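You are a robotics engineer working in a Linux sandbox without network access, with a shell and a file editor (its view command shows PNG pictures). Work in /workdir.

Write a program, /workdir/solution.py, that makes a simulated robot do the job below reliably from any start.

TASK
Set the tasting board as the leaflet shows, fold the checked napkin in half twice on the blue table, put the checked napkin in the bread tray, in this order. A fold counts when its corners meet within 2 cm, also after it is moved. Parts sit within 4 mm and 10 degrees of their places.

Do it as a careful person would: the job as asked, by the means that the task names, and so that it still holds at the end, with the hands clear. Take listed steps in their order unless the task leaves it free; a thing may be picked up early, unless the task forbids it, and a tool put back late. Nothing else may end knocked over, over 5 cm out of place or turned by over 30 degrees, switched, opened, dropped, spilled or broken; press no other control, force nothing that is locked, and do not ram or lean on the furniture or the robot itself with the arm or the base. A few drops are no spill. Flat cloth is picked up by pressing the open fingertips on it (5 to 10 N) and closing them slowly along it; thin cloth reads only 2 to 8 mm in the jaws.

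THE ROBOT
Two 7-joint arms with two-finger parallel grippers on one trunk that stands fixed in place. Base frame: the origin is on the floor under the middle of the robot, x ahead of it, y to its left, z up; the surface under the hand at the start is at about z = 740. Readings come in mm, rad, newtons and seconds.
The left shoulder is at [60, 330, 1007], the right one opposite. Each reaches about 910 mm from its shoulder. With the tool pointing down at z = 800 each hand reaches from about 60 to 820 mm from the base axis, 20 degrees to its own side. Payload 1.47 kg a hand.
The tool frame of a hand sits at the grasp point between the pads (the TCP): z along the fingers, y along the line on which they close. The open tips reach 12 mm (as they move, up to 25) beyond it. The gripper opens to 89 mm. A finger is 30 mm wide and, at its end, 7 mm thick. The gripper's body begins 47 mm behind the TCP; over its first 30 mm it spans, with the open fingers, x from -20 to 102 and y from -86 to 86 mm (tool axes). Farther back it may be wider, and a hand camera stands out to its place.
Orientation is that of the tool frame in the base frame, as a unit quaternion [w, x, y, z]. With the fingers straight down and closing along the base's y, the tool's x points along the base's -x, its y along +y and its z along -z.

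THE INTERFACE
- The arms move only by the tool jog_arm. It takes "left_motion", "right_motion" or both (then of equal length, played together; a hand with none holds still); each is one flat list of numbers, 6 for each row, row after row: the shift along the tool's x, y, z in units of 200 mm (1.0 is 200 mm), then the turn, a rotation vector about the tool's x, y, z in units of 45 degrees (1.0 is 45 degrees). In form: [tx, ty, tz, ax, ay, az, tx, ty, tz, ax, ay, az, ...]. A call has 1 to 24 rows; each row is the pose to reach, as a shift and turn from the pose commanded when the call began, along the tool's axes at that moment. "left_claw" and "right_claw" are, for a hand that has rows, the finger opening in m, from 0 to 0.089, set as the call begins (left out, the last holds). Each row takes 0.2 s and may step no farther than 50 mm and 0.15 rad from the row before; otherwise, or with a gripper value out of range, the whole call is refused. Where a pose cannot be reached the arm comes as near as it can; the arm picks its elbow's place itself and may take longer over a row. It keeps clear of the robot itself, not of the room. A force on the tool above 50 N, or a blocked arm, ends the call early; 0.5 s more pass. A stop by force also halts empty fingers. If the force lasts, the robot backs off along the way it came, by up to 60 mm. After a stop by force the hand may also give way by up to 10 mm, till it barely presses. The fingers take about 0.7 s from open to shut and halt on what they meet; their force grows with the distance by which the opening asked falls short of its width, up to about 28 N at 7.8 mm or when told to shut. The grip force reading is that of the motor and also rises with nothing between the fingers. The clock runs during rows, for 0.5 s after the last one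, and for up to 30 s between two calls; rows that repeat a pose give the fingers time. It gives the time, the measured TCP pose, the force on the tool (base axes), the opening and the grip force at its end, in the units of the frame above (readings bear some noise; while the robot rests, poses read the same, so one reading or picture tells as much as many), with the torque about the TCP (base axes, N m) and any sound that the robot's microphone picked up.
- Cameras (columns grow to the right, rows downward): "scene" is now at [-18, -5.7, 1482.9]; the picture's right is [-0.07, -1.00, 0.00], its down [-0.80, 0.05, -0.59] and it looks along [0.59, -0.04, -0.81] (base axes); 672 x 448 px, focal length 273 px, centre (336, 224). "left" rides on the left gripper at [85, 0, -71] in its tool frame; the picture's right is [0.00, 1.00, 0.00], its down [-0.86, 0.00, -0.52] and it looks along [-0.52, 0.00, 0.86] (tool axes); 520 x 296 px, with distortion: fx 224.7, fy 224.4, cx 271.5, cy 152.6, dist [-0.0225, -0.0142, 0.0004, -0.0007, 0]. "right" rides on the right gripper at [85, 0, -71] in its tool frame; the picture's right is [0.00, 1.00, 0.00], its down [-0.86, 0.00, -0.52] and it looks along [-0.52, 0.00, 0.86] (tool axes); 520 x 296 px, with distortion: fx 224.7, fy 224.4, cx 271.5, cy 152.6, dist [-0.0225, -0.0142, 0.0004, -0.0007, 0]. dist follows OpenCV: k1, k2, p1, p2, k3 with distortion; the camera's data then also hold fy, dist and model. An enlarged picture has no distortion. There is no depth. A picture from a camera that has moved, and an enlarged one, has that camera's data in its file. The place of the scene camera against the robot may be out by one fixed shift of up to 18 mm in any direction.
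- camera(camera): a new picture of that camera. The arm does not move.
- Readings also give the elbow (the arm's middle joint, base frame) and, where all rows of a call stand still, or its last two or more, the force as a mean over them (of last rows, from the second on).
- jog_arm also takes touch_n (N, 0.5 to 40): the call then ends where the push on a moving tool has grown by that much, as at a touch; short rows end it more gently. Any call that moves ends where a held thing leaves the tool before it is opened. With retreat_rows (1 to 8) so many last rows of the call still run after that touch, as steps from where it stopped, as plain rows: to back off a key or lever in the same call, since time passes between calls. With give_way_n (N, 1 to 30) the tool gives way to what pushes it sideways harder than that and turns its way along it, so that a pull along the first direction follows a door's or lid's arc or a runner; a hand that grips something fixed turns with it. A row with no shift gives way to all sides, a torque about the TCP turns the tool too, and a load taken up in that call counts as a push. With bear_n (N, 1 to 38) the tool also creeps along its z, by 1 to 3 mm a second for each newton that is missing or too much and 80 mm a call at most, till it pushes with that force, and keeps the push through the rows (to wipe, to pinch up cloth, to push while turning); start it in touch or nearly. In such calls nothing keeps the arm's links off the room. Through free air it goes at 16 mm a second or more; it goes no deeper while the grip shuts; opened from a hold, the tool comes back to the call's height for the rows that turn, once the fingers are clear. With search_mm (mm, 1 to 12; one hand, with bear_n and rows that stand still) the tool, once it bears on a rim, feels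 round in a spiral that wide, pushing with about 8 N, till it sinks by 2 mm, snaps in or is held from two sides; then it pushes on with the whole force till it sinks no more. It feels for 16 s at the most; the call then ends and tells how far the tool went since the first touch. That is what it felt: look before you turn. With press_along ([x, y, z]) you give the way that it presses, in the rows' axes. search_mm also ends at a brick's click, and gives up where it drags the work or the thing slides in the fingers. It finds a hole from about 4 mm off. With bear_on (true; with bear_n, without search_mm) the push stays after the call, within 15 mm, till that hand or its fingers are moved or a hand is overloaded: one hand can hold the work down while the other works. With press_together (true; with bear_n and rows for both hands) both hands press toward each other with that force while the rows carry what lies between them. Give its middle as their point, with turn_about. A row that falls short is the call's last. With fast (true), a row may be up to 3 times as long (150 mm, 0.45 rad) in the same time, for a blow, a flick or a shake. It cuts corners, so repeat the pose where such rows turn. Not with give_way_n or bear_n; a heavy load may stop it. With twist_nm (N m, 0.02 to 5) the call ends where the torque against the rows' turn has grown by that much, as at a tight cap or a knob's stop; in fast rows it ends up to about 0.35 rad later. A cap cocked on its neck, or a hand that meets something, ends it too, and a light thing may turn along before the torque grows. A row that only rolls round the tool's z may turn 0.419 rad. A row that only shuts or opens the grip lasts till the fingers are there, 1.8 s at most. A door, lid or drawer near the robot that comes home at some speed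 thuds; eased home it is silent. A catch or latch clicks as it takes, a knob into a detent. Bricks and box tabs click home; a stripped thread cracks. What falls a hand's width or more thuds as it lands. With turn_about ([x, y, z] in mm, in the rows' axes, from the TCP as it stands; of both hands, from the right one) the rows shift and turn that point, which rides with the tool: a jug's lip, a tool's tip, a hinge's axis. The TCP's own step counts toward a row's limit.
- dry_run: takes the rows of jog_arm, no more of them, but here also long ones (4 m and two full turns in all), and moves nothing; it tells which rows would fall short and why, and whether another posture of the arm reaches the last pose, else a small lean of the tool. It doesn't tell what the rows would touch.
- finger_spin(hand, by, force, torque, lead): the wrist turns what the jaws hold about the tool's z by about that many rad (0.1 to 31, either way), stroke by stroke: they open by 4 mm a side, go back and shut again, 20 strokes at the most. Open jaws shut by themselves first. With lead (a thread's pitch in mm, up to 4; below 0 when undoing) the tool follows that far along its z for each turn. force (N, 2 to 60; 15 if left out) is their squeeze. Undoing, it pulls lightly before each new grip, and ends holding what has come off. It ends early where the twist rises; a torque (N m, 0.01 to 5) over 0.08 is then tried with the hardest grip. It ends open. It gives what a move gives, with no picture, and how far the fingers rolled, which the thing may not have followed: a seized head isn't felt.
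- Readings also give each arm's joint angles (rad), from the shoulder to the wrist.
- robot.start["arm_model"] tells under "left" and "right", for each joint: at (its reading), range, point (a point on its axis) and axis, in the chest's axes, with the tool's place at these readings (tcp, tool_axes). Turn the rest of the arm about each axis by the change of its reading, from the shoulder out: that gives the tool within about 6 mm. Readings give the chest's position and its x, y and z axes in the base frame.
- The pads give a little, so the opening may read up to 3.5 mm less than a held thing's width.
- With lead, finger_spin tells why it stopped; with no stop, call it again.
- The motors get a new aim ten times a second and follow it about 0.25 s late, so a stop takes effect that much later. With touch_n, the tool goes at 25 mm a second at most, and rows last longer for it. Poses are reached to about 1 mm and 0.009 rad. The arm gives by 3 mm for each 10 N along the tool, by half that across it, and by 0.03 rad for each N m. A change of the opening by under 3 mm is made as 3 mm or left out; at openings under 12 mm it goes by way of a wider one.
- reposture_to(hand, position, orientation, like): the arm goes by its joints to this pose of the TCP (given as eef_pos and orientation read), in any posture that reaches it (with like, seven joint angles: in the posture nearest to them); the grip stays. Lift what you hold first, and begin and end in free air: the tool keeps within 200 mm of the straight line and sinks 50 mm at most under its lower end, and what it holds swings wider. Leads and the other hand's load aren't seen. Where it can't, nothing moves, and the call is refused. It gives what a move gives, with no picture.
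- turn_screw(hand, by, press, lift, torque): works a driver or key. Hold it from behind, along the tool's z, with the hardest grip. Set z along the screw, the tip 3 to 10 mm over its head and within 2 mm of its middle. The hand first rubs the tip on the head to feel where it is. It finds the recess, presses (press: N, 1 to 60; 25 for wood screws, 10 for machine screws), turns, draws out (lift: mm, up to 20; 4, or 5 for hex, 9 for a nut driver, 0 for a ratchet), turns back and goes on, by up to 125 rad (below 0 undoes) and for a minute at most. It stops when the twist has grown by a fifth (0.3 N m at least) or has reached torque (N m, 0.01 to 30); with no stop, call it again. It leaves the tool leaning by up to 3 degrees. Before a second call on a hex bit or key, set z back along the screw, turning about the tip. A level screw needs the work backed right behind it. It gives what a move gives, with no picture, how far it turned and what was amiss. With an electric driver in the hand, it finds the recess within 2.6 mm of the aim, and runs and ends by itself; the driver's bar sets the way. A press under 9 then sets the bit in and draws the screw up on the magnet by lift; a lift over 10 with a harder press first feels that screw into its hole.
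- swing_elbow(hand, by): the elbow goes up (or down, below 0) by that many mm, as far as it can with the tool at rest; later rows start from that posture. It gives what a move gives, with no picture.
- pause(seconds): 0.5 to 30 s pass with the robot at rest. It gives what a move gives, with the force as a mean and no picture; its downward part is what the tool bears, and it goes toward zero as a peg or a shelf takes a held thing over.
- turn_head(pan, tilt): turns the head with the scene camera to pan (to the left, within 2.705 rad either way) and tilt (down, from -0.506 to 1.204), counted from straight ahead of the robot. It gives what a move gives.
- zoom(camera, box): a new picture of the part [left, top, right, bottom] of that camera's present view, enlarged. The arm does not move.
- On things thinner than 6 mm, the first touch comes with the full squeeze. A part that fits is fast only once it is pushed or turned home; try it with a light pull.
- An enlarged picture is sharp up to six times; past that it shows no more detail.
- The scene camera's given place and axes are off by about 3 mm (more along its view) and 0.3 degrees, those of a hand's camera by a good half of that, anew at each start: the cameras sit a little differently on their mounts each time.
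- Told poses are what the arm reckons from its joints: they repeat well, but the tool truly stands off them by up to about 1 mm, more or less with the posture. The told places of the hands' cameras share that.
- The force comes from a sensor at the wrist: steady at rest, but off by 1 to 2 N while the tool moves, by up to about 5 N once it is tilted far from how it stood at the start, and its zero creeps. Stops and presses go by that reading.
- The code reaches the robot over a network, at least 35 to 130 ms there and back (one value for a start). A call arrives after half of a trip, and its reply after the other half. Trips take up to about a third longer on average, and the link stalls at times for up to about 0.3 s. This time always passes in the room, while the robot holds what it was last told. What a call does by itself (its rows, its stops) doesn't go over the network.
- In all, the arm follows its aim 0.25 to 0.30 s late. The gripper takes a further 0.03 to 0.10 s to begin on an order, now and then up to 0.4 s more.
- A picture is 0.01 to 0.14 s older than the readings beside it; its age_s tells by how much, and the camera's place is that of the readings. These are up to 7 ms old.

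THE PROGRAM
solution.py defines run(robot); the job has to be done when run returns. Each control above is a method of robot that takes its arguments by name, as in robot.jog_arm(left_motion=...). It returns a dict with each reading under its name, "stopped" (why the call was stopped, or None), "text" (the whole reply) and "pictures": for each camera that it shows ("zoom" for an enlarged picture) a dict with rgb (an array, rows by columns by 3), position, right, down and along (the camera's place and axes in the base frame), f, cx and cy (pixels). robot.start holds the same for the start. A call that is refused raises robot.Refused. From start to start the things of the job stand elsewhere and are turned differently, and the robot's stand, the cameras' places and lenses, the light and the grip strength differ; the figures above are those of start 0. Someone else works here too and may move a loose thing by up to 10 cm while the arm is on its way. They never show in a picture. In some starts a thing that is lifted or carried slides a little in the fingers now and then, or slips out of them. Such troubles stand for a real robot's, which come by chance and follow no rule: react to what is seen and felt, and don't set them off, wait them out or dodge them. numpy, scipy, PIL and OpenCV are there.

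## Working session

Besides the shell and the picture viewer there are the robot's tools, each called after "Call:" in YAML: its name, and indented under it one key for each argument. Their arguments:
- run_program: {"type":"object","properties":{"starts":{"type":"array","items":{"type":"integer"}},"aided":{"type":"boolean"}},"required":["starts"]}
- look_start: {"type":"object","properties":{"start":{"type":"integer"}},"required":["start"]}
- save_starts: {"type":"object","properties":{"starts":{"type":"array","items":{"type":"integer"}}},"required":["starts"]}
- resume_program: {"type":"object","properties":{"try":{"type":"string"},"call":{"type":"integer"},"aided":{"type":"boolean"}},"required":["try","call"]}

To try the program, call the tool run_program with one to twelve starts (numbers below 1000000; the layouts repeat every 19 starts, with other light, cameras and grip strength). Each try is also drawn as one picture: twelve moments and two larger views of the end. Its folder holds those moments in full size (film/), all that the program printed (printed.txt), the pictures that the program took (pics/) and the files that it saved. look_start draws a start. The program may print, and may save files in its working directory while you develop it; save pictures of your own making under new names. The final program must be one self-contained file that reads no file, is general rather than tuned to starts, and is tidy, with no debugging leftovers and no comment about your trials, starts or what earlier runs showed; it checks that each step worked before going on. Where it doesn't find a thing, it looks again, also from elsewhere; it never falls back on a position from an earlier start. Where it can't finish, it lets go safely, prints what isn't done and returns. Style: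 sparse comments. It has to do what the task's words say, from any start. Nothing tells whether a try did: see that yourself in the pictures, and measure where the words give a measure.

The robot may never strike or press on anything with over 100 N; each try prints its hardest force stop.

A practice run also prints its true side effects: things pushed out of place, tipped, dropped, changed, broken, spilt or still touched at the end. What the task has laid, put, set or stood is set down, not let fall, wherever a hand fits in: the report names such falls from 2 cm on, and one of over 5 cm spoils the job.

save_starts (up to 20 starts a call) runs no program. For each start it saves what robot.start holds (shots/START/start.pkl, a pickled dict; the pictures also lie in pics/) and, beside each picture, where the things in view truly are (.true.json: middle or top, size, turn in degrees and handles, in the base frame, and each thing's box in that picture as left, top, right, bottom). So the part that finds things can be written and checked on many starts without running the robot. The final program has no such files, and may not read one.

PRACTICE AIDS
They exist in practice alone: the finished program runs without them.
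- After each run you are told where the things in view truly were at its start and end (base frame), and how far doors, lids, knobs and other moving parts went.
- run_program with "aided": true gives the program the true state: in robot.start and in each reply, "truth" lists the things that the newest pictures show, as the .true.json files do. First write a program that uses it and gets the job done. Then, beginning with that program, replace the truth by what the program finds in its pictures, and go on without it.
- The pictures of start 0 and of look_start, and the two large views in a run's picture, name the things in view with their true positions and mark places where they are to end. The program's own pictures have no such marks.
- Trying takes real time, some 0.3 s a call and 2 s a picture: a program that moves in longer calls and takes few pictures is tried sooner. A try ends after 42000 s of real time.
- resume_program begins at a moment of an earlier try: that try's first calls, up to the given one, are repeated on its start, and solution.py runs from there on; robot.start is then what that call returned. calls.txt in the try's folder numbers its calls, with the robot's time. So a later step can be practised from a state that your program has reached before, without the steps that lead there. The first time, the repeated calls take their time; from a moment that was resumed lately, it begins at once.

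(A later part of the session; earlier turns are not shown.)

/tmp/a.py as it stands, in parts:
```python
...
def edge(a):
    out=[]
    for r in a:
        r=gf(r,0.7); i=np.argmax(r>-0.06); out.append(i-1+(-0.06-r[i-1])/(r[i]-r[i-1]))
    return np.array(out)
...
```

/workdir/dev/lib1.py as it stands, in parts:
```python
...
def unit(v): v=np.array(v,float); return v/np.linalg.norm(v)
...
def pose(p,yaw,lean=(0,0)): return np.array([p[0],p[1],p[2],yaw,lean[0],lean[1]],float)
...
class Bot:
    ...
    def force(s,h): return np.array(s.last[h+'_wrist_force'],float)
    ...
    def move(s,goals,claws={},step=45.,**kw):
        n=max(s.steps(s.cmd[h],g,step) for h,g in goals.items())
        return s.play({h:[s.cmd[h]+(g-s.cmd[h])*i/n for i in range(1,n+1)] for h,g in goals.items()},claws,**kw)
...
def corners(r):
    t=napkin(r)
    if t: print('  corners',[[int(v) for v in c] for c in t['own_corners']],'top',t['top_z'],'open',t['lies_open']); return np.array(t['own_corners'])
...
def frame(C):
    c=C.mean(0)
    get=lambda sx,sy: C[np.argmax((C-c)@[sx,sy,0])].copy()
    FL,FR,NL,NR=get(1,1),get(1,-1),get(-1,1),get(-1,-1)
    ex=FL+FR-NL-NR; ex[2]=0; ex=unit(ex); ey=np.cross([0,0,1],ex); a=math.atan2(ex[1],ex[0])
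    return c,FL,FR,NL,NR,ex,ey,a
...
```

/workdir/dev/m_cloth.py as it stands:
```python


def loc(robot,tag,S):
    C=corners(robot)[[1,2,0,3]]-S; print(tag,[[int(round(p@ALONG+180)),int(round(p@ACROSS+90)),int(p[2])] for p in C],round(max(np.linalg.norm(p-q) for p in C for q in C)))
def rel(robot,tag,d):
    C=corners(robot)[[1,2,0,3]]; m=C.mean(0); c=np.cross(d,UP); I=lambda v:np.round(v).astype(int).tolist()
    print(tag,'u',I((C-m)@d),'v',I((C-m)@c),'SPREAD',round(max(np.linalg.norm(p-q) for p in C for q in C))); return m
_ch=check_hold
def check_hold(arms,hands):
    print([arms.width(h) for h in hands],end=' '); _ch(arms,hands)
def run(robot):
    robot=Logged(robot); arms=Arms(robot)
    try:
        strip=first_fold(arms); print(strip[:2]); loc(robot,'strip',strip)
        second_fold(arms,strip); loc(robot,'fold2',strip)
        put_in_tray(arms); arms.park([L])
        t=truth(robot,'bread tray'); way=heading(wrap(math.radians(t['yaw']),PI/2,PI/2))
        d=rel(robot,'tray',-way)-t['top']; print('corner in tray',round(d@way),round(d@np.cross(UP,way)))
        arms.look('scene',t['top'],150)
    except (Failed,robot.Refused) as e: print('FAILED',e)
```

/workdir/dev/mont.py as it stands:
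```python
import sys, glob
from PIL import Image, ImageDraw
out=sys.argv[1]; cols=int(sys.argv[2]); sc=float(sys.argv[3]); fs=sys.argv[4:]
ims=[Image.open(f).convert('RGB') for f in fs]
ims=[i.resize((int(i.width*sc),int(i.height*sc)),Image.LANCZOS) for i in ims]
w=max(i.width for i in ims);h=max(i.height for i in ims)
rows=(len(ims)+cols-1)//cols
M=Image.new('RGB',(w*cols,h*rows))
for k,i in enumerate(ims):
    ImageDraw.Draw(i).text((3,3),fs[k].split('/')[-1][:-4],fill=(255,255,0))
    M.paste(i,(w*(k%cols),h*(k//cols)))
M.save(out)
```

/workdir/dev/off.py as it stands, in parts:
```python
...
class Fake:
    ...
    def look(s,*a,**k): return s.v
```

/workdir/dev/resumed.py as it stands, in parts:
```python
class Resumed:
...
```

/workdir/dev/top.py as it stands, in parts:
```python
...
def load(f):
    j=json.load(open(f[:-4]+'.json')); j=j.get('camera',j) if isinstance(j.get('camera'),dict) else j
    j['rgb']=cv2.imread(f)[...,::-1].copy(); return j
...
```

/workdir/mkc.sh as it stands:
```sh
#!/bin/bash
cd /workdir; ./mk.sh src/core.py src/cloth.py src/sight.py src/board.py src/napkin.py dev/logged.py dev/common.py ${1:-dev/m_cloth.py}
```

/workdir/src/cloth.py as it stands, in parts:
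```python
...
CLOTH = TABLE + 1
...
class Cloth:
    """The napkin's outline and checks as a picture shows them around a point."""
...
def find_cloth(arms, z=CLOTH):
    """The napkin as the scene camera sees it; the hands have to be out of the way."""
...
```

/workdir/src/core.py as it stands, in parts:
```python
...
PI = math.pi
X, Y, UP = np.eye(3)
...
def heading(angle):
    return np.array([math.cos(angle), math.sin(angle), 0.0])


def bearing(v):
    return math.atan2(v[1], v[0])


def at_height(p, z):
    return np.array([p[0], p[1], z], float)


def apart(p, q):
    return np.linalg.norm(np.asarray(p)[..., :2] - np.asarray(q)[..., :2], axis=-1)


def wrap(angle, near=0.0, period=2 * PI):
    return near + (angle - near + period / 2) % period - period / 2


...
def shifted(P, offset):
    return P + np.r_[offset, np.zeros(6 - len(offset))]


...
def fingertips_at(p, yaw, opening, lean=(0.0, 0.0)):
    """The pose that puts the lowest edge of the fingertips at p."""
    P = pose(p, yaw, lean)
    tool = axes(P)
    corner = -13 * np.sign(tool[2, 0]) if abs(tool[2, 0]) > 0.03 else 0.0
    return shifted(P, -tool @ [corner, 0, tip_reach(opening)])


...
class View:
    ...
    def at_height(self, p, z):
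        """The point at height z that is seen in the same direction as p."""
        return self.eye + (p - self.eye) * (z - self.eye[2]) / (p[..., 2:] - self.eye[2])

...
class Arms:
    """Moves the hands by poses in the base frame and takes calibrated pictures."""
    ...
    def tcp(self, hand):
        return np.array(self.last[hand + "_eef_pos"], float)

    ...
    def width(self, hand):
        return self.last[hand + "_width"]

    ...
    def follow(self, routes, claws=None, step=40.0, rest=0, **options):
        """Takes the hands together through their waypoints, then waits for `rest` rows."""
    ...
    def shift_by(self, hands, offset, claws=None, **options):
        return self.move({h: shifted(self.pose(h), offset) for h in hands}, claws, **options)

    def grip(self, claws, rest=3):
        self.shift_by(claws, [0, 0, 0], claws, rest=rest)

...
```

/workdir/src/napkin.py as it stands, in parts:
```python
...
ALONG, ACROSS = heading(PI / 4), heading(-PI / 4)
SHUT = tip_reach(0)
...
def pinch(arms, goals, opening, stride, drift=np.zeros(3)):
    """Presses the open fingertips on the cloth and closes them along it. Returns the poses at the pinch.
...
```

```bash
cd /workdir && cat > dev/m_slip.py <<'EOF'


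def run(robot):
    r=Resumed(robot); arms=Arms(r)
    def g(tag):
        t=min([t for t in robot.camera(camera='right')['truth'] if t['name']=='tasting glass'],key=lambda t:apart(t['centre'],arms.tcp(R)))
        print(tag,arms.last['clock'],arms.tcp(R),arms.width(R),arms.last['right_grasp_force'],arms.force(R),t['centre'],t['tilt'])
    P=arms.pose(R); print(P.round(2))
    pts=[(321,-152),(323,-140),(328,-128),(335,-118),(344,-110),(354,-106),(364,-104),(374,-104),(384,-104),(394,-107),(402,-112),(410,-120),(420,-130),(430,-140),(440,-150)]
    for i in range(0,len(pts),2):
        try: arms.follow({R:[pose([x,y,835.5],P[3]) for x,y in pts[i:i+2]]},step=15)
        except Failed as e: print(e); g('stop'); break
        g(i)
EOF
./mkc.sh dev/m_slip.py
```

```text
(no output)
```

Call:
resume_program:
  try: "076_start10"
  call: 350
  aided: true

```text
start 10: the program ran to its end; ended at 475 s after 20 calls; force stops 0; side effects: taster1 is still touched; picture: runs/080_start10/film.png
truly, at the start (base frame, mm): beer tasting board middle [666.0, -297.0, 751.0], turned -101.0 degrees; tasting glass middle [515.0, -176.0, 784.0], turned 23.0 degrees; wheat beer card middle [370.0, -308.0, 770.0], turned -90.0 degrees; tasting glass middle [321.0, -152.0, 784.0], turned -11.0 degrees; pale beer card middle [370.0, -175.0, 770.0], turned -90.0 degrees; tasting glass middle [496.0, -290.0, 784.0], turned -99.0 degrees; amber beer card middle [370.0, -374.0, 770.0], turned -90.0 degrees; tasting glass middle [429.0, -403.0, 784.0], turned 141.0 degrees; hoppy beer card middle [370.0, -242.0, 770.0], turned -90.0 degrees; checked napkin middle [547.0, 102.0, 740.0], its own corners [[366.0, 293.0, 741.0], [360.0, -70.0, 741.0], [719.0,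 -83.0, 741.0], [725.0, 281.0, 741.0]], 100% lying open; blue table top [645.0, 70.0, 740.0], turned -90.0 degrees; bread tray top [477.0, 481.0, 745.0], turned -110.0 degrees
truly, at the end (base frame, mm): beer tasting board middle [663.0, -297.0, 751.0], turned -102.0 degrees; tasting glass middle [701.0, -194.0, 793.0], turned 23.0 degrees; wheat beer card middle [370.0, -308.0, 770.0], turned -90.0 degrees; tasting glass middle [440.0, -153.0, 794.0], turned -11.0 degrees; pale beer card middle [370.0, -175.0, 770.0], turned -90.0 degrees; tasting glass middle [686.0, -263.0, 793.0], turned -87.0 degrees; amber beer card middle [370.0, -374.0, 770.0], turned -90.0 degrees; tasting glass middle [658.0, -405.0, 793.0], turned 63.0 degrees; hoppy beer card middle [370.0, -242.0, 770.0], turned -90.0 degrees; checked napkin middle [547.0, 102.0, 740.0], its own corners [[366.0, 293.0, 741.0], [360.0, -70.0, 741.0], [719.0, -83.0, 741.0], [725.0, 281.0, 741.0]], 100% lying open; blue table top [645.0, 70.0, 740.0], turned -90.0 degrees; bread tray top [477.0, 481.0, 745.0], turned -110.0 degrees; bread tray middle [477.0, 481.0, 755.0], turned -110.0 degrees; leaflet middle [880.0, -218.0, 873.0], turned -90.0 degrees
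[ 321.5  -148.3   825.1     5.04   -0.      0.  ]
0 466.5 [ 323.3 -139.9  835.9] 52.5 24.1 [ 0.7  0.2 -1.4] [324.0, -143.0, 795.0] 1
2 467.6 [ 335.1 -117.1  835.5] 52.5 23.4 [ 0.5  0.1 -1.1] [336.0, -121.0, 795.0] 1
4 468.8 [ 354.8 -107.5  835.7] 52.5 23.7 [ 0.6 -0.1 -1.3] [356.0, -111.0, 795.0] 0
6 470.2 [ 374.  -103.7  834.7] 52.5 24.0 [ 0.4  0.1 -1.5] [375.0, -107.0, 794.0] 1
8 471.4 [ 393.8 -106.7  835.9] 52.5 24.1 [ 0.5  0.6 -1.4] [395.0, -111.0, 795.0] 1
10 472.5 [ 409.2 -120.   835.1] 52.5 24.3 [ 0.7  0.2 -1.4] [410.0, -124.0, 795.0] 1
12 473.7 [ 431.1 -140.3  836. ] 52.5 23.4 [ 0.9  0.1 -1.5] [432.0, -144.0, 795.0] 0
14 474.7 [ 439.  -149.8  835.2] 52.5 24.3 [ 0.9  0.2 -1.7] [440.0, -153.0, 794.0] 1
```

```bash
cd /workdir; ls runs/075_start11; tail -28 runs/075_start11/log.txt | cut -c1-150
```

```text
calls.txt
film.png
log.txt
printed.txt
solution.py
38 jog_ar grip<second_fold | l [560.3, 79.0, 780.3] F[0.6, 0.1, -0.3] w16.4 | r [643.8, 3.3, 778.3] F[0.1, 0.1, 0.2] w24.5
39 jog_ar second_fold | l [511.3, 178.2, 911.1] F[0.6, -0.1, -0.1] w16.4 | r [557.7, -81.8, 907.6] F[0.0, -0.2, 0.2] w24.5
40 camera truth<corners<loc
41 jog_ar park<put_in_tray | l [261.8, 601.0, 960.5] F[0.3, -0.2, 0.0] w16.4 | r [259.5, -600.1, 959.2] F[0.1, 0.0, 0.0] w24.5
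42 repost park<put_in_tray
43 camera look<put_in_tray
44 camera look<find_cloth<take_spine<put_in_tray
45 zoom look<find_cloth<take_spine<put_in_tray
46 jog_ar take_spine<put_in_tray | l [489.0, -69.0, 891.1] F[0.2, 0.1, 0.0] w32.5
47 jog_ar take_spine<put_in_tray | l [490.0, -68.2, 831.9] F[0.3, -0.1, 0.3] w32.5
48 camera look<take_spine<put_in_tray
49 jog_ar touch_down<pinch<take_spine<put_in_tray | l [496.5, -61.0, 778.1] F[0.1, -0.5, 0.4] w32.5
50 jog_ar touch_down<pinch<take_spine<put_in_tray | l [496.5, -60.5, 766.9] F[0.5, -0.4, 1.3] w31.8 STOP stopped in row 1 (left hand): the force on th
51 jog_ar pinch<take_spine<put_in_tray | l [497.9, -60.2, 766.1] F[-0.8, 1.1, 6.7] w32.5
52 jog_ar pinch<take_spine<put_in_tray | l [499.3, -57.5, 767.1] F[1.3, -1.3, 6.4] w22.8
53 jog_ar pinch<take_spine<put_in_tray | l [501.1, -54.2, 767.4] F[-0.5, -1.7, 7.2] w14.0
54 jog_ar pinch<take_spine<put_in_tray | l [504.9, -49.6, 767.3] F[-1.1, -1.1, 7.6] w3.1
55 jog_ar grip<pinch<take_spine<put_in_tray | l [504.9, -49.6, 767.3] F[-1.1, -1.0, 7.5] w3.1
56 jog_ar pinch<take_spine<put_in_tray | l [503.4, -47.7, 772.8] F[-0.2, -0.1, -0.3] w2.8
57 jog_ar put_in_tray | l [441.4, 160.4, 813.9] F[0.3, -0.2, -0.2] w2.8
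58 jog_ar put_in_tray | l [531.0, 353.3, 810.7] F[0.2, -0.2, -0.2] w2.8
59 jog_ar put_in_tray | l [514.1, 402.5, 783.0] F[0.1, -0.4, 2.8] w2.8
60 jog_ar grip<let_go<put_in_tray | l [513.4, 402.7, 782.5] F[0.0, -0.1, 0.2] w23.4
61 jog_ar let_go<put_in_tray | l [513.0, 402.3, 882.8] F[-0.1, -0.3, 0.0] w23.4
62 jog_ar park | l [259.5, 600.0, 959.4] F[0.1, 0.3, 0.1] w23.4
63 camera truth
64 camera truth<corners<rel
65 zoom look
```

```bash
cd /workdir && for s in 1 13 14 15 7; do grep -E "jog_ar put_in_tray" runs/075_start$s/log.txt | tail -1 | cut -c1-150; done; cat > dev/m_peek.py <<'EOF'


def run(robot):
    r=Resumed(robot); arms=Arms(r)
    C=corners(robot)[[1,2,0,3]]; P=arms.pose(L); d=heading(P[3]+PI/2); c=np.cross(d,UP); I=lambda v:np.round(v).astype(int).tolist()
    print('u',I((C-P[:3])@d),'v',I((C-P[:3])@c),'z',I(C[:,2]),'SPREAD',round(max(np.linalg.norm(p-q) for p in C for q in C)))
    arms.look('scene',at_height(P[:3]+80*d,750),140)
EOF
./mkc.sh dev/m_peek.py
```

```text
59 jog_ar put_in_tray | l [438.7, 546.6, 782.0] F[0.4, -0.2, 0.1] w2.8
60 jog_ar put_in_tray | l [617.1, 507.7, 783.8] F[-0.1, -0.5, 0.1] w2.7
60 jog_ar put_in_tray | l [549.9, 587.7, 782.6] F[-0.1, 0.0, 0.5] w2.9
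60 jog_ar put_in_tray | l [567.6, 500.6, 783.1] F[0.0, -0.6, 0.8] w3.1
61 jog_ar put_in_tray | l [516.5, 521.2, 783.4] F[0.1, -0.4, 0.0] w2.9
```

Call:
resume_program:
  try: "075_start11"
  call: 57
  aided: true

```text
start 11: the program ran to its end; ended at 97 s after 6 calls; force stops 0; side effects: bread napkin is still touched; picture: runs/081_start11/film.png
truly, at the start (base frame, mm): beer tasting board middle [638.0, -420.0, 751.0], turned -88.0 degrees; tasting glass middle [423.0, -342.0, 784.0], turned 39.0 degrees; wheat beer card middle [320.0, -458.0, 770.0], turned -90.0 degrees; tasting glass middle [270.0, -293.0, 784.0], turned 65.0 degrees; pale beer card middle [320.0, -326.0, 770.0], turned -90.0 degrees; tasting glass middle [250.0, -419.0, 784.0], turned -108.0 degrees; amber beer card middle [320.0, -524.0, 770.0], turned -90.0 degrees; tasting glass middle [407.0, -505.0, 784.0], turned 98.0 degrees; hoppy beer card middle [320.0, -392.0, 770.0], turned -90.0 degrees; checked napkin middle [496.0, -57.0, 740.0], its own corners [[314.0, 133.0, 741.0], [309.0, -230.0, 741.0], [669.0, -241.0, 741.0], [673.0, 122.0, 741.0]], 100% lying open; blue table top [595.0, -80.0, 740.0], turned -90.0 degrees; bread tray top [525.0, 330.0, 745.0], turned -78.0 degrees; bread tray middle [525.0, 330.0, 755.0], turned -78.0 degrees
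truly, at the end (base frame, mm): beer tasting board middle [638.0, -420.0, 751.0], turned -88.0 degrees; tasting glass middle [423.0, -342.0, 784.0], turned 39.0 degrees; wheat beer card middle [320.0, -458.0, 770.0], turned -90.0 degrees; tasting glass middle [270.0, -293.0, 784.0], turned 65.0 degrees; pale beer card middle [320.0, -326.0, 770.0], turned -90.0 degrees; tasting glass middle [250.0, -419.0, 784.0], turned -108.0 degrees; amber beer card middle [320.0, -524.0, 770.0], turned -90.0 degrees; tasting glass middle [407.0, -505.0, 784.0], turned 98.0 degrees; hoppy beer card middle [320.0, -392.0, 770.0], turned -90.0 degrees; checked napkin middle [458.0, 107.0, 755.0], its own corners [[568.0, 50.0, 742.0], [564.0, 60.0, 743.0], [570.0, 80.0, 745.0], [559.0, 58.0, 741.0]], 22% lying open; blue table top [595.0, -80.0, 740.0], turned -90.0 degrees; bread tray top [525.0, 330.0, 745.0], turned -78.0 degrees; bread tray middle [525.0, 330.0, 755.0], turned -78.0 degrees
u [119, 100, 129, 120] v [-106, -115, -108, -101] z [743, 745, 742, 741] SPREAD 30
```

```bash
cd /workdir && ls runs/081_start11/pics; cp runs/081_start11/pics/*zoom.png pics/b57.png
```

```text
074_scene.json
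074_scene.png
075_left.json
075_left.png
076_right.json
076_right.png
078_scene.json
078_scene.png
079_zoom.json
079_zoom.png
```

Call:
resume_program:
  try: "075_start11"
  call: 56
  aided: true

```text
start 11: the program ran to its end; ended at 91 s after 6 calls; force stops 0; side effects: bread napkin is still touched; picture: runs/082_start11/film.png
truly, at the start (base frame, mm): beer tasting board middle [638.0, -420.0, 751.0], turned -88.0 degrees; tasting glass middle [423.0, -342.0, 784.0], turned 39.0 degrees; wheat beer card middle [320.0, -458.0, 770.0], turned -90.0 degrees; tasting glass middle [270.0, -293.0, 784.0], turned 65.0 degrees; pale beer card middle [320.0, -326.0, 770.0], turned -90.0 degrees; tasting glass middle [250.0, -419.0, 784.0], turned -108.0 degrees; amber beer card middle [320.0, -524.0, 770.0], turned -90.0 degrees; tasting glass middle [407.0, -505.0, 784.0], turned 98.0 degrees; hoppy beer card middle [320.0, -392.0, 770.0], turned -90.0 degrees; checked napkin middle [496.0, -57.0, 740.0], its own corners [[314.0, 133.0, 741.0], [309.0, -230.0, 741.0], [669.0, -241.0, 741.0], [673.0, 122.0, 741.0]], 100% lying open; blue table top [595.0, -80.0, 740.0], turned -90.0 degrees; bread tray top [525.0, 330.0, 745.0], turned -78.0 degrees; bread tray middle [525.0, 330.0, 755.0], turned -78.0 degrees
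truly, at the end (base frame, mm): beer tasting board middle [638.0, -420.0, 751.0], turned -88.0 degrees; tasting glass middle [423.0, -342.0, 784.0], turned 39.0 degrees; wheat beer card middle [320.0, -458.0, 770.0], turned -90.0 degrees; tasting glass middle [270.0, -293.0, 784.0], turned 65.0 degrees; pale beer card middle [320.0, -326.0, 770.0], turned -90.0 degrees; tasting glass middle [250.0, -419.0, 784.0], turned -108.0 degrees; amber beer card middle [320.0, -524.0, 770.0], turned -90.0 degrees; tasting glass middle [407.0, -505.0, 784.0], turned 98.0 degrees; hoppy beer card middle [320.0, -392.0, 770.0], turned -90.0 degrees; checked napkin middle [548.0, 5.0, 745.0], its own corners [[545.0, 132.0, 742.0], [538.0, 123.0, 742.0], [520.0, 120.0, 746.0], [542.0, 120.0, 741.0]], 25% lying open; bread tray middle [525.0, 330.0, 755.0], turned -78.0 degrees; leaflet middle [833.0, -358.0, 873.0], turned -91.0 degrees
u [155, 142, 166, 155] v [-79, -91, -79, -74] z [742, 746, 742, 741] SPREAD 28
```

```bash
cd /workdir && python3 dev/mont.py pics/a.png 2 1 runs/082_start11/pics/*zoom.png pics/b57.png $(ls runs/082_start11/pics/*left.png | tail -1) $(ls runs/081_start11/pics/*left.png | tail -1)
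```

```text
(no output)
```

View /workdir/pics/a.png

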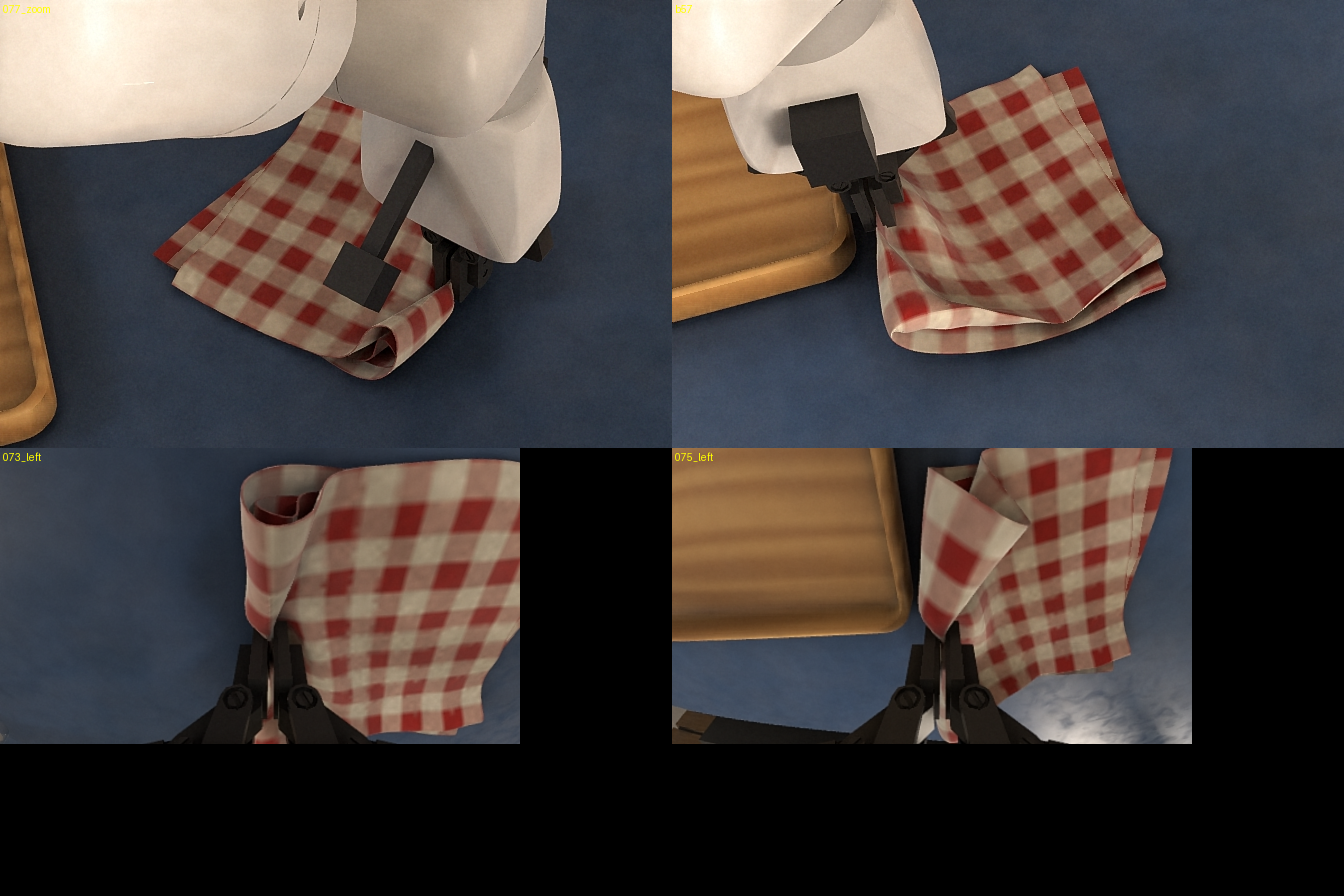

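```bash
cd /workdir && for s in 11 1 13 14 15 7; do grep -E "fold2|tray" runs/075_start$s/printed.txt | cut -c1-150; grep -E "pinch<take_spine" runs/075_start$s/log.txt | sed 's/jog_ar.*| l//' | cut -c1-60 | tail -7 | grep -v "^5[56] .*xx" | tr '\n' ';' ; echo; done
```

```text
[2.1, 2.4] [2.4, 2.4] fold2 [[362, -3, 1], [359, -7, 7], [372, -6, 1], [362, 1, 0]] 15
[2.8] [2.8] tray u [2, -18, 13, 2] v [2, -10, 2, 6] SPREAD 34
corner in tray -79 -96
50  [496.5, -60.5, 766.9] F[0.5, -0.4, 1.3] w31.8 STOP stopp;51  [497.9, -60.2, 766.1] F[-0.8, 1.1, 6.7] w32.5;52  [499.3, -57.5, 767.1] F[1.3, -1.3, 6.4] w22.8;53  [501.1, -54.2, 767.4] F[-0.5, -1.7, 7.2] w14.0;54  [504.9, -49.6, 767.3] F[-1.1, -1.1, 7.6] w3.1;55  [504.9, -49.6, 767.3] F[-1.1, -1.0, 7.5] w3.1;56  [503.4, -47.7, 772.8] F[-0.2, -0.1, -0.3] w2.8;
[2.1, 2.1] [2.4, 2.4] fold2 [[365, 1, 2], [357, -8, 6], [372, -5, 1], [360, 2, 0]] 16
[2.8] [2.8] tray u [-1, -5, 5, 0] v [3, -3, -2, 3] SPREAD 10
corner in tray -90 -84
51  [458.3, 95.6, 766.7] F[0.3, -0.4, 2.0] w32.5 STOP stoppe;52  [459.1, 96.5, 765.8] F[-0.4, 1.6, 9.4] w32.9;53  [461.0, 99.1, 766.3] F[0.9, -0.1, 8.3] w23.1;54  [462.6, 102.2, 767.1] F[-0.7, -2.1, 9.0] w14.7;55  [465.2, 108.1, 766.6] F[-0.6, -0.7, 7.3] w2.8;56  [465.2, 108.1, 766.7] F[-0.2, -0.8, 7.0] w2.8;57  [464.3, 108.3, 774.7] F[-0.2, -0.1, -0.5] w2.8;
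[2.3, 2.0] [2.3, 2.3] fold2 [[361, 1, 2], [354, -6, 9], [365, -9, 1], [355, -2, 0]] 14
[2.7] [2.7] tray u [2, -4, 6, -4] v [5, 1, -5, -1] SPREAD 12
corner in tray -82 -83
51  [566.8, 52.8, 767.5] F[0.4, -0.2, 1.2] w32.4 STOP stoppe;52  [568.7, 52.8, 767.1] F[-1.2, 0.9, 6.7] w32.8;53  [570.1, 55.5, 767.3] F[0.6, -1.2, 6.6] w22.6;54  [572.1, 59.4, 767.9] F[-0.8, -1.6, 7.1] w14.0;55  [574.3, 64.4, 767.7] F[-0.8, -1.4, 7.1] w2.7;56  [574.3, 64.3, 767.6] F[-0.8, -1.4, 7.2] w2.7;57  [573.4, 66.4, 774.5] F[-0.1, -0.2, -0.3] w2.7;
[1.9, 2.6] [2.6, 2.6] fold2 [[362, -2, 2], [360, -7, 6], [372, -5, 1], [360, -1, 0]] 13
[2.9] [2.9] tray u [-2, -5, 8, -2] v [1, -1, -1, 1] SPREAD 14
corner in tray -92 -87
51  [502.0, 118.9, 767.3] F[-0.3, -0.2, 1.3] w32.3 STOP stop;52  [504.0, 120.2, 766.7] F[-0.9, 1.6, 7.3] w32.6;53  [505.6, 121.4, 767.3] F[-0.2, -0.9, 6.6] w23.0;54  [507.5, 126.0, 767.8] F[-1.0, -1.5, 8.3] w14.7;55  [510.1, 130.4, 767.3] F[-1.4, -0.9, 7.2] w4.8;56  [510.3, 130.5, 767.3] F[-1.5, -1.0, 7.4] w4.8;57  [508.6, 130.9, 775.8] F[-0.3, 0.4, 0.1] w2.9;
[2.0, 2.0] [2.0, 2.3] fold2 [[362, 1, 2], [356, -5, 9], [368, -6, 1], [358, 1, 0]] 14
[3.1] [3.1] tray u [0, -5, 7, -2] v [4, -1, -3, 0] SPREAD 14
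corner in tray -83 -90
51  [529.6, 35.1, 767.6] F[-0.1, -0.4, 1.7] w32.0 STOP stopp;52  [530.0, 36.0, 766.7] F[-0.9, 1.2, 6.7] w32.4;53  [531.9, 38.3, 767.2] F[0.7, -1.3, 6.4] w22.6;54  [533.9, 41.3, 767.8] F[-0.9, -1.6, 8.0] w14.0;55  [537.4, 47.7, 767.4] F[-0.1, -1.3, 5.4] w3.1;56  [537.4, 47.7, 767.3] F[0.1, -1.6, 6.3] w3.1;57  [535.6, 47.8, 774.5] F[0.0, -0.3, -0.1] w3.1;
[2.0, 2.3] [2.0, 2.3] fold2 [[365, -3, 2], [360, -6, 8], [370, -5, 1], [358, -2, 0]] 13
[2.9] [2.9] tray u [-1, -3, 6, -2] v [1, -1, -2, 2] SPREAD 11
corner in tray -89 -81
52  [500.2, 53.9, 767.2] F[0.7, -0.4, 1.5] w32.5 STOP stoppe;53  [500.5, 53.9, 766.8] F[-0.1, 1.3, 7.4] w32.5;54  [502.6, 56.4, 767.3] F[1.3, -0.5, 7.6] w22.9;55  [504.2, 60.6, 767.6] F[-0.5, -1.9, 7.9] w14.5;56  [507.4, 64.7, 767.1] F[-0.7, -0.6, 6.2] w5.2;57  [507.4, 64.7, 767.1] F[-0.6, -0.8, 5.9] w5.2;58  [506.6, 65.5, 775.8] F[0.1, -0.2, 0.7] w2.9;
```

Call:
resume_program:
  try: "075_start1"
  call: 56
  aided: true

```text
start 1: the program ran to its end; ended at 100 s after 6 calls; force stops 0; side effects: bread napkin is still touched; picture: runs/083_start1/film.png
truly, at the start (base frame, mm): beer tasting board middle [581.0, -243.0, 751.0], turned -89.0 degrees; tasting glass middle [434.0, -136.0, 784.0], turned -58.0 degrees; wheat beer card middle [270.0, -308.0, 770.0], turned -90.0 degrees; tasting glass middle [343.0, -161.0, 784.0], turned 49.0 degrees; pale beer card middle [270.0, -176.0, 770.0], turned -90.0 degrees; tasting glass middle [436.0, -263.0, 784.0], turned 97.0 degrees; amber beer card middle [270.0, -374.0, 770.0], turned -90.0 degrees; tasting glass middle [471.0, -399.0, 784.0], turned -46.0 degrees; hoppy beer card middle [270.0, -242.0, 770.0], turned -90.0 degrees;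 checked napkin middle [396.0, 107.0, 740.0], its own corners [[216.0, 299.0, 741.0], [207.0, -63.0, 741.0], [567.0, -79.0, 741.0], [576.0, 284.0, 741.0]], 100% lying open; blue table top [545.0, 70.0, 740.0], turned -90.0 degrees; bread tray top [434.0, 472.0, 745.0], turned -92.0 degrees; leaflet middle [784.0, -199.0, 873.0], turned -92.0 degrees; bread tray middle [434.0, 472.0, 755.0], turned -92.0 degrees
truly, at the end (base frame, mm): beer tasting board middle [581.0, -243.0, 751.0], turned -89.0 degrees; tasting glass middle [434.0, -136.0, 784.0], turned -58.0 degrees; wheat beer card middle [270.0, -308.0, 770.0], turned -90.0 degrees; tasting glass middle [343.0, -161.0, 784.0], turned 49.0 degrees; pale beer card middle [270.0, -176.0, 770.0], turned -90.0 degrees; tasting glass middle [436.0, -263.0, 784.0], turned 97.0 degrees; amber beer card middle [270.0, -374.0, 770.0], turned -90.0 degrees; tasting glass middle [471.0, -399.0, 784.0], turned -46.0 degrees; hoppy beer card middle [270.0, -242.0, 770.0], turned -90.0 degrees; checked napkin middle [512.0, 164.0, 743.0], its own corners [[502.0, 290.0, 742.0], [502.0, 283.0, 743.0], [490.0, 281.0, 747.0], [500.0, 278.0, 741.0]], 25% lying open; blue table top [545.0, 70.0, 740.0], turned -90.0 degrees; bread tray middle [434.0, 472.0, 755.0], turned -92.0 degrees; leaflet middle [784.0, -199.0, 873.0], turned -92.0 degrees
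u [163, 154, 168, 158] v [-73, -82, -77, -72] z [743, 747, 742, 741] SPREAD 16
```

```bash
cd /workdir && python3 dev/mont.py pics/a.png 2 1 runs/083_start1/pics/*zoom.png $(ls runs/083_start1/pics/*left.png | tail -1)
```

```text
(no output)
```

View /workdir/pics/a.png

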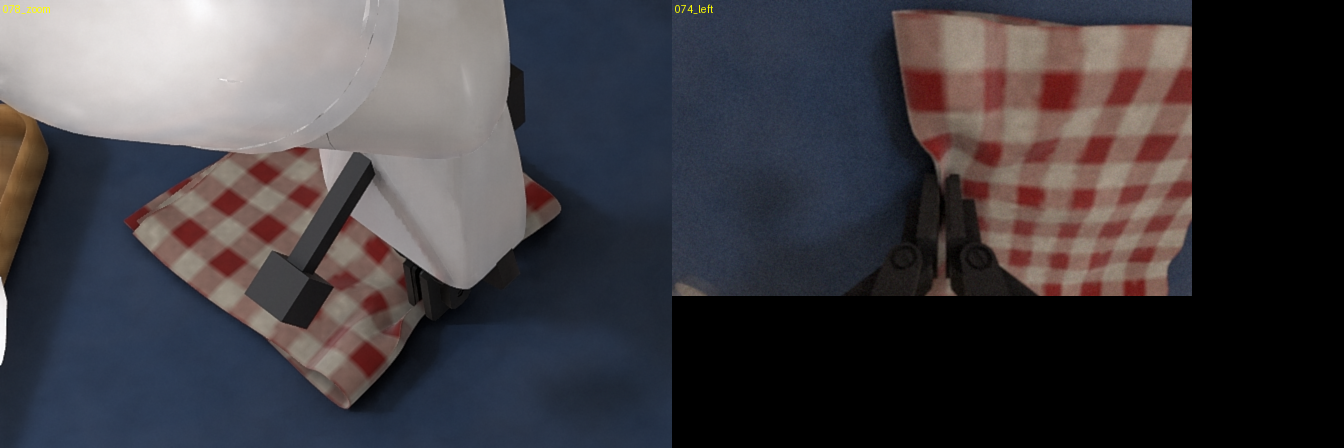

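```bash
cd /workdir && cat > dev/m_peek2.py <<'EOF'


def run(robot):
    r=Resumed(robot); arms=Arms(r)
    arms.shift[L]=np.zeros(3)
    play=arms.play; I=lambda v:np.round(v).astype(int).tolist()
    P0=arms.pose(L); d=heading(P0[3]+PI/2); c=np.cross(d,UP)
    def peek(*a,**k):
        s=play(*a,**k); C=np.array([t for t in robot.camera(camera='left')['truth'] if 'napkin' in t['name']][0]['own_corners'])[[1,2,0,3]]
        print(arms.width(L),round((arms.tcp(L)-P0[:3])@d+arms.width(L)/2,1),arms.tcp(L)[2],'u',I((C-P0[:3])@d),'v',I((C-P0[:3])@c)); return s
    arms.play=peek
    pinch(arms,{L:shifted(P0,-11*UP)},32,12,d)
EOF
./mkc.sh dev/m_peek2.py
```

```text
(no output)
```

Call:
resume_program:
  try: "075_start11"
  call: 49
  aided: true

```text
start 11: the program ran to its end; ended at 92 s after 20 calls; force stops 0; side effects: bread napkin is still touched; picture: runs/084_start11/film.png
truly, at the start (base frame, mm): beer tasting board middle [638.0, -420.0, 751.0], turned -88.0 degrees; tasting glass middle [423.0, -342.0, 784.0], turned 39.0 degrees; wheat beer card middle [320.0, -458.0, 770.0], turned -90.0 degrees; tasting glass middle [270.0, -293.0, 784.0], turned 65.0 degrees; pale beer card middle [320.0, -326.0, 770.0], turned -90.0 degrees; tasting glass middle [250.0, -419.0, 784.0], turned -108.0 degrees; amber beer card middle [320.0, -524.0, 770.0], turned -90.0 degrees; tasting glass middle [407.0, -505.0, 784.0], turned 98.0 degrees; hoppy beer card middle [320.0, -392.0, 770.0], turned -90.0 degrees; checked napkin middle [496.0, -57.0, 740.0], its own corners [[314.0, 133.0, 741.0], [309.0, -230.0, 741.0], [669.0, -241.0, 741.0], [673.0, 122.0, 741.0]], 100% lying open; blue table top [595.0, -80.0, 740.0], turned -90.0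 degrees; bread tray top [525.0, 330.0, 745.0], turned -78.0 degrees; bread tray middle [525.0, 330.0, 755.0], turned -78.0 degrees
truly, at the end (base frame, mm): beer tasting board middle [638.0, -420.0, 751.0], turned -88.0 degrees; tasting glass middle [423.0, -342.0, 784.0], turned 39.0 degrees; wheat beer card middle [320.0, -458.0, 770.0], turned -90.0 degrees; tasting glass middle [270.0, -293.0, 784.0], turned 65.0 degrees; pale beer card middle [320.0, -326.0, 770.0], turned -90.0 degrees; tasting glass middle [250.0, -419.0, 784.0], turned -108.0 degrees; amber beer card middle [320.0, -524.0, 770.0], turned -90.0 degrees; tasting glass middle [407.0, -505.0, 784.0], turned 98.0 degrees; hoppy beer card middle [320.0, -392.0, 770.0], turned -90.0 degrees; checked napkin middle [549.0, 5.0, 746.0], its own corners [[547.0, 132.0, 742.0], [540.0, 124.0, 743.0], [519.0, 120.0, 745.0], [543.0, 120.0, 741.0]], 25% lying open; bread tray middle [525.0, 330.0, 755.0], turned -78.0 degrees; leaflet middle [833.0, -358.0, 873.0], turned -91.0 degrees
32.5 16.2 778.4 u [169, 166, 180, 169] v [-78, -81, -79, -73]
32.5 15.5 767.1 u [169, 166, 180, 168] v [-78, -82, -79, -74]
32.5 16.9 766.3 u [169, 166, 180, 168] v [-78, -82, -79, -74]
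22.8 16.0 766.9 u [169, 166, 179, 168] v [-78, -82, -79, -74]
14.0 15.1 767.2 u [166, 162, 177, 167] v [-80, -85, -80, -74]
2.8 14.7 767.3 u [169, 153, 180, 169] v [-83, -96, -82, -78]
2.8 15.0 767.3 u [169, 153, 180, 169] v [-83, -96, -82, -78]
2.8 14.9 774.2 u [171, 154, 181, 169] v [-82, -96, -82, -78]
```

```bash
cd /workdir && python3 dev/mont.py pics/a.png 3 1 $(ls runs/084_start11/pics/*left.png | tail -8)
```

```text
(no output)
```

View /workdir/pics/a.png

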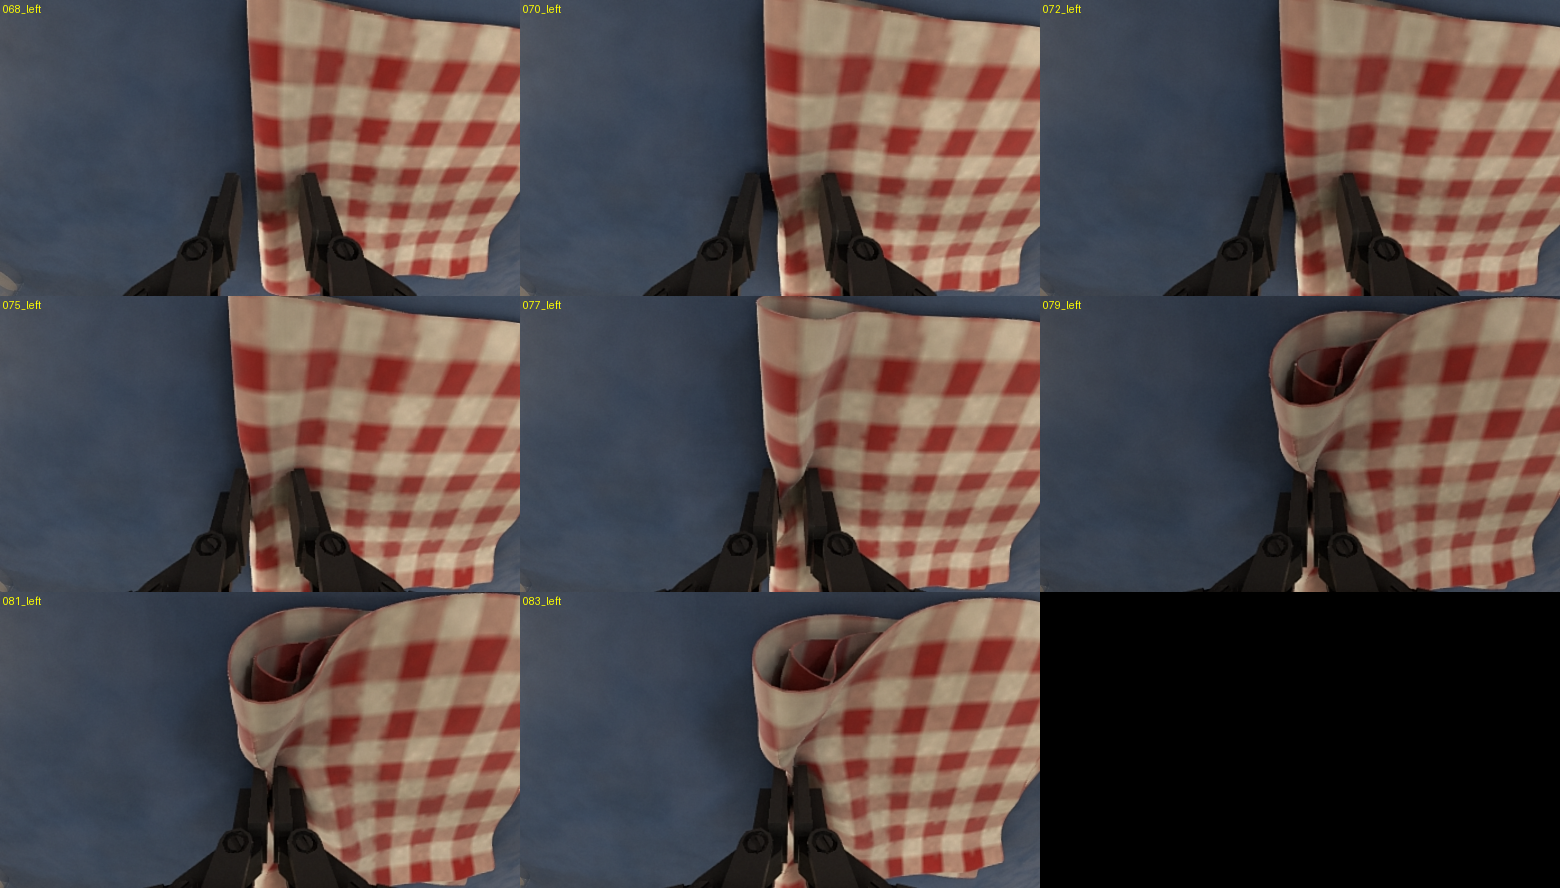

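```bash
cd /workdir; cat > dev/m_scan.py <<'EOF'


def run(robot):
    r=Resumed(robot); arms=Arms(r); I=lambda v:np.round(v).astype(int).tolist()
    middle, inward, left, size = find_cloth(arms, CLOTH + 8).frame(bearing(ALONG))
    spine = at_height(middle - inward * size[0] / 2, CLOTH + 6)
    def C(): 
        c=np.array([t for t in robot.camera(camera='left')['truth'] if 'napkin' in t['name']][0]['own_corners'],float)[[1,2,0,3]]
        s=round(max(np.linalg.norm(p-q) for p in c for q in c)); c=c[:3]-c[3]
        return f"{I(c@inward)}{I(c@left)}={s}".replace(' ','')
    arms.move({L: pose(spine + (SHUT + 120) * UP, bearing(inward) + 1.5 * PI)}, {L: 32}, rest=1)
    for inside,off,w,lean in SCAN:
        arms.move({L: pose(spine + (SHUT + 60) * UP, wrap(bearing(inward) + 1.5 * PI,1.75*PI))}, {L: w}, rest=1)
        close = Cloth(arms.look(L), spine, 110, 0.5)
        ends = [close.edge(spine + s * left, -inward,35) for s in (-10, 50)]
        left=unit(ends[1] - ends[0]); inward = np.cross(left, UP)
        spine = ends[0] + (ends[1] - ends[0]) / 6
        goal = fingertips_at(at_height(spine,CLOTH+1) + (inside - w/2) * inward+off*left, wrap(bearing(inward) + 1.5 * PI, 1.75 * PI), w, lean*inward[:2])
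        base = pinch(arms, {L: goal}, w, 12, inward)[L]
        a=C(); wd=arms.width(L)
        arms.follow({L:[shifted(base,28*UP-6*inward),shifted(base,45*UP-25*inward),shifted(base,15*UP-30*inward)]},step=15)
        wd2=arms.width(L); arms.grip({L:24},rest=2); arms.shift_by([L],50*UP)
        print(inside,off,w,lean,'|',wd,wd2,a,'->',C())
        spine=spine-18*inward
SCAN=[(18,0,26,0),(21,0,30,0),(14,0,24,0),(25,-30,32,0),(21,-30,30,0),(25,0,32,-0.12),(29,0,36,0),(25,0,32,0)]
EOF
./mkc.sh dev/m_scan.py
```

```text
(no output)
```

Call:
resume_program:
  try: "075_start11"
  call: 42
  aided: true

```text
start 11: the program crashed; ended at 140 s after 68 calls; force stops 0; side effects: none; picture: runs/085_start11/film.png
truly, at the start (base frame, mm): beer tasting board middle [638.0, -420.0, 751.0], turned -88.0 degrees; tasting glass middle [423.0, -342.0, 784.0], turned 39.0 degrees; wheat beer card middle [320.0, -458.0, 770.0], turned -90.0 degrees; tasting glass middle [270.0, -293.0, 784.0], turned 65.0 degrees; pale beer card middle [320.0, -326.0, 770.0], turned -90.0 degrees; tasting glass middle [250.0, -419.0, 784.0], turned -108.0 degrees; amber beer card middle [320.0, -524.0, 770.0], turned -90.0 degrees; tasting glass middle [407.0, -505.0, 784.0], turned 98.0 degrees; hoppy beer card middle [320.0, -392.0, 770.0], turned -90.0 degrees; checked napkin middle [496.0, -57.0, 740.0], its own corners [[314.0, 133.0, 741.0], [309.0, -230.0, 741.0], [669.0, -241.0, 741.0], [673.0, 122.0, 741.0]], 100% lying open; blue table top [595.0, -80.0, 740.0], turned -90.0 degrees; bread tray top [525.0, 330.0, 745.0], turned -78.0 degrees; bread tray middle [525.0, 330.0, 755.0], turned -78.0 degrees
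truly, at the end (base frame, mm): beer tasting board middle [638.0, -420.0, 751.0], turned -88.0 degrees; tasting glass middle [423.0, -342.0, 784.0], turned 39.0 degrees; wheat beer card middle [320.0, -458.0, 770.0], turned -90.0 degrees; tasting glass middle [270.0, -293.0, 784.0], turned 65.0 degrees; pale beer card middle [320.0, -326.0, 770.0], turned -90.0 degrees; tasting glass middle [250.0, -419.0, 784.0], turned -108.0 degrees; amber beer card middle [320.0, -524.0, 770.0], turned -90.0 degrees; tasting glass middle [407.0, -505.0, 784.0], turned 98.0 degrees; hoppy beer card middle [320.0, -392.0, 770.0], turned -90.0 degrees; checked napkin middle [461.0, -125.0, 744.0], its own corners [[435.0, -2.0, 742.0], [429.0, -10.0, 743.0], [425.0, -9.0, 748.0], [434.0, -14.0, 741.0]], 26% lying open; blue table top [595.0, -80.0, 740.0], turned -90.0 degrees; bread tray top [525.0, 330.0, 745.0], turned -78.0 degrees; leaflet middle [833.0, -358.0, 873.0], turned -91.0 degrees
18 0 26 0 | 2.8 2.8 [-1,-4,10][6,10,5]=16 -> [0,-3,11][5,10,5]=16
21 0 30 0 | 4.5 4.5 [0,-2,12][5,10,5]=16 -> [0,-3,10][6,10,6]=15
14 0 24 0 | 2.8 2.8 [0,-1,11][6,10,5]=14 -> [1,-1,11][5,10,5]=14
25 -30 32 0 | 3.5 3.5 [1,-1,11][5,9,5]=15 -> [1,0,11][6,10,5]=14
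Traceback (most recent call last):
  File "solution.py", line 1483, in run
    base = pinch(arms, {L: goal}, w, 12, inward)[L]
           ~~~~~^^^^^^^^^^^^^^^^^^^^^^^^^^^^^^^^
  File "solution.py", line 1258, in pinch
    arms.touch_down(goals)
    ~~~~~~~~~~~~~~~^^^^^^^
  File "solution.py", line 306, in touch_down
    self.move({h: shifted(P, 11 * UP) for h, P in goals.items()})
    ~~~~~~~~~^^^^^^^^^^^^^^^^^^^^^^^^^^^^^^^^^^^^^^^^^^^^^^^^^^^^
  File "solution.py", line 296, in move
    return self.follow({h: [g] for h, g in goals.items()}, claws, **options)
           ~~~~~~~~~~~^^^^^^^^^^^^^^^^^^^^^^^^^^^^^^^^^^^^^^^^^^^^^^^^^^^^^^
  File "solution.py", line 293, in follow
    return self.play({h: p + p[-1:] * rest for h, p in paths.items()}, claws, **options)
           ~~~~~~~~~^^^^^^^^^^^^^^^^^^^^^^^^^^^^^^^^^^^^^^^^^^^^^^^^^^^^^^^^^^^^^^^^^^^^
  File "solution.py", line 275, in play
    raise Failed(f"the {h} arm does not reach {goal[:3].round()}")
<run_path>.Failed: the left arm does not reach [ 441. -195.  778.]
```

```bash
cd /workdir; cat dev/ik.py; ls shots | tr '\n' ' '; python3 - <<'EOF'
import pickle
s=pickle.load(open('/workdir/shots/0/start.pkl','rb'))
print([j['range'] for j in s['arm_model']['left']['joints']] if 'joints' in s['arm_model']['left'] else s['arm_model']['left'])
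EOF
```

```text
import pickle,numpy as np,math
from scipy.spatial.transform import Rotation as Rot
from scipy.optimize import least_squares
S=pickle.load(open('/workdir/shots/0/start.pkl','rb')); M=S['arm_model']; chest=np.array([0,0,1007.])
def fk(hand,q):
    m=M[hand]; J=[dict(point=p,axis=np.array(a)/np.linalg.norm(a),at=t) for p,a,t in zip(m['point'],m['axis'],m['at'])]; R=np.eye(3); t=np.zeros(3); P=[]
    for j,a in zip(J,q):
        p=np.array(j['point'],float); P.append(R@p+t+chest); r=Rot.from_rotvec(np.array(j['axis'])*(a-j['at'])).as_matrix()
        t=R@(p-r@p)+t; R=R@r
    return R@np.array(m['tcp'])+t+chest, R@np.array(m['tool_axes']).T, np.array(P)
def ik(hand,p,T,q0,fix=None):
    def f(q):
        a,R,_=fk(hand,q); e=np.r_[(a-p)/100,Rot.from_matrix(R.T@T).as_rotvec()]
        return np.r_[e,q[fix[0]]-fix[1]] if fix else e
    r=least_squares(f,q0); return r.x,r.cost
0 1 10 11 12 13 14 15 16 17 18 2 3 4 5 6 7 8 9 {'at': [0.39759, 0.12985, 0.28658, 1.80624, -0.03962, 1.20969, -2.44625], 'range': [[-3.05433, 3.05433], [-2.02458, 2.05949], [-3.05433, 3.05433], [-0.05236, 3.15905], [-3.05433, 3.05433], [-1.65806, 3.10669], [-3.05433, 3.05433]], 'point': [[60.0, 330.0, 0.0], [60.0, 330.0, 0.0], [95.0, 315.3, 290.5], [135.3, 282.3, 284.0], [404.2, 61.7, 235.9], [404.2, 61.7, 235.9], [462.7, 12.9, 139.0]], 'axis': [[0.0, 0.0, -1.0], [0.3871, 0.922, 0.0], [-0.1194, 0.0501, -0.9916], [0.6298, 0.7759, -0.0366], [-0.7185, 0.5998, 0.3522], [0.641, 0.7675, 0.0004], [-0.0012, 0.0005, 1.0]], 'slides': [False, False, False, False, False, False, False], 'tcp': [462.9, 12.9, -10.8], 'tool_axes': [[-1.0, 0.0005, -0.0012], [0.0005, 1.0, -0.0005], [0.0012, -0.0005, -1.0]]}
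```

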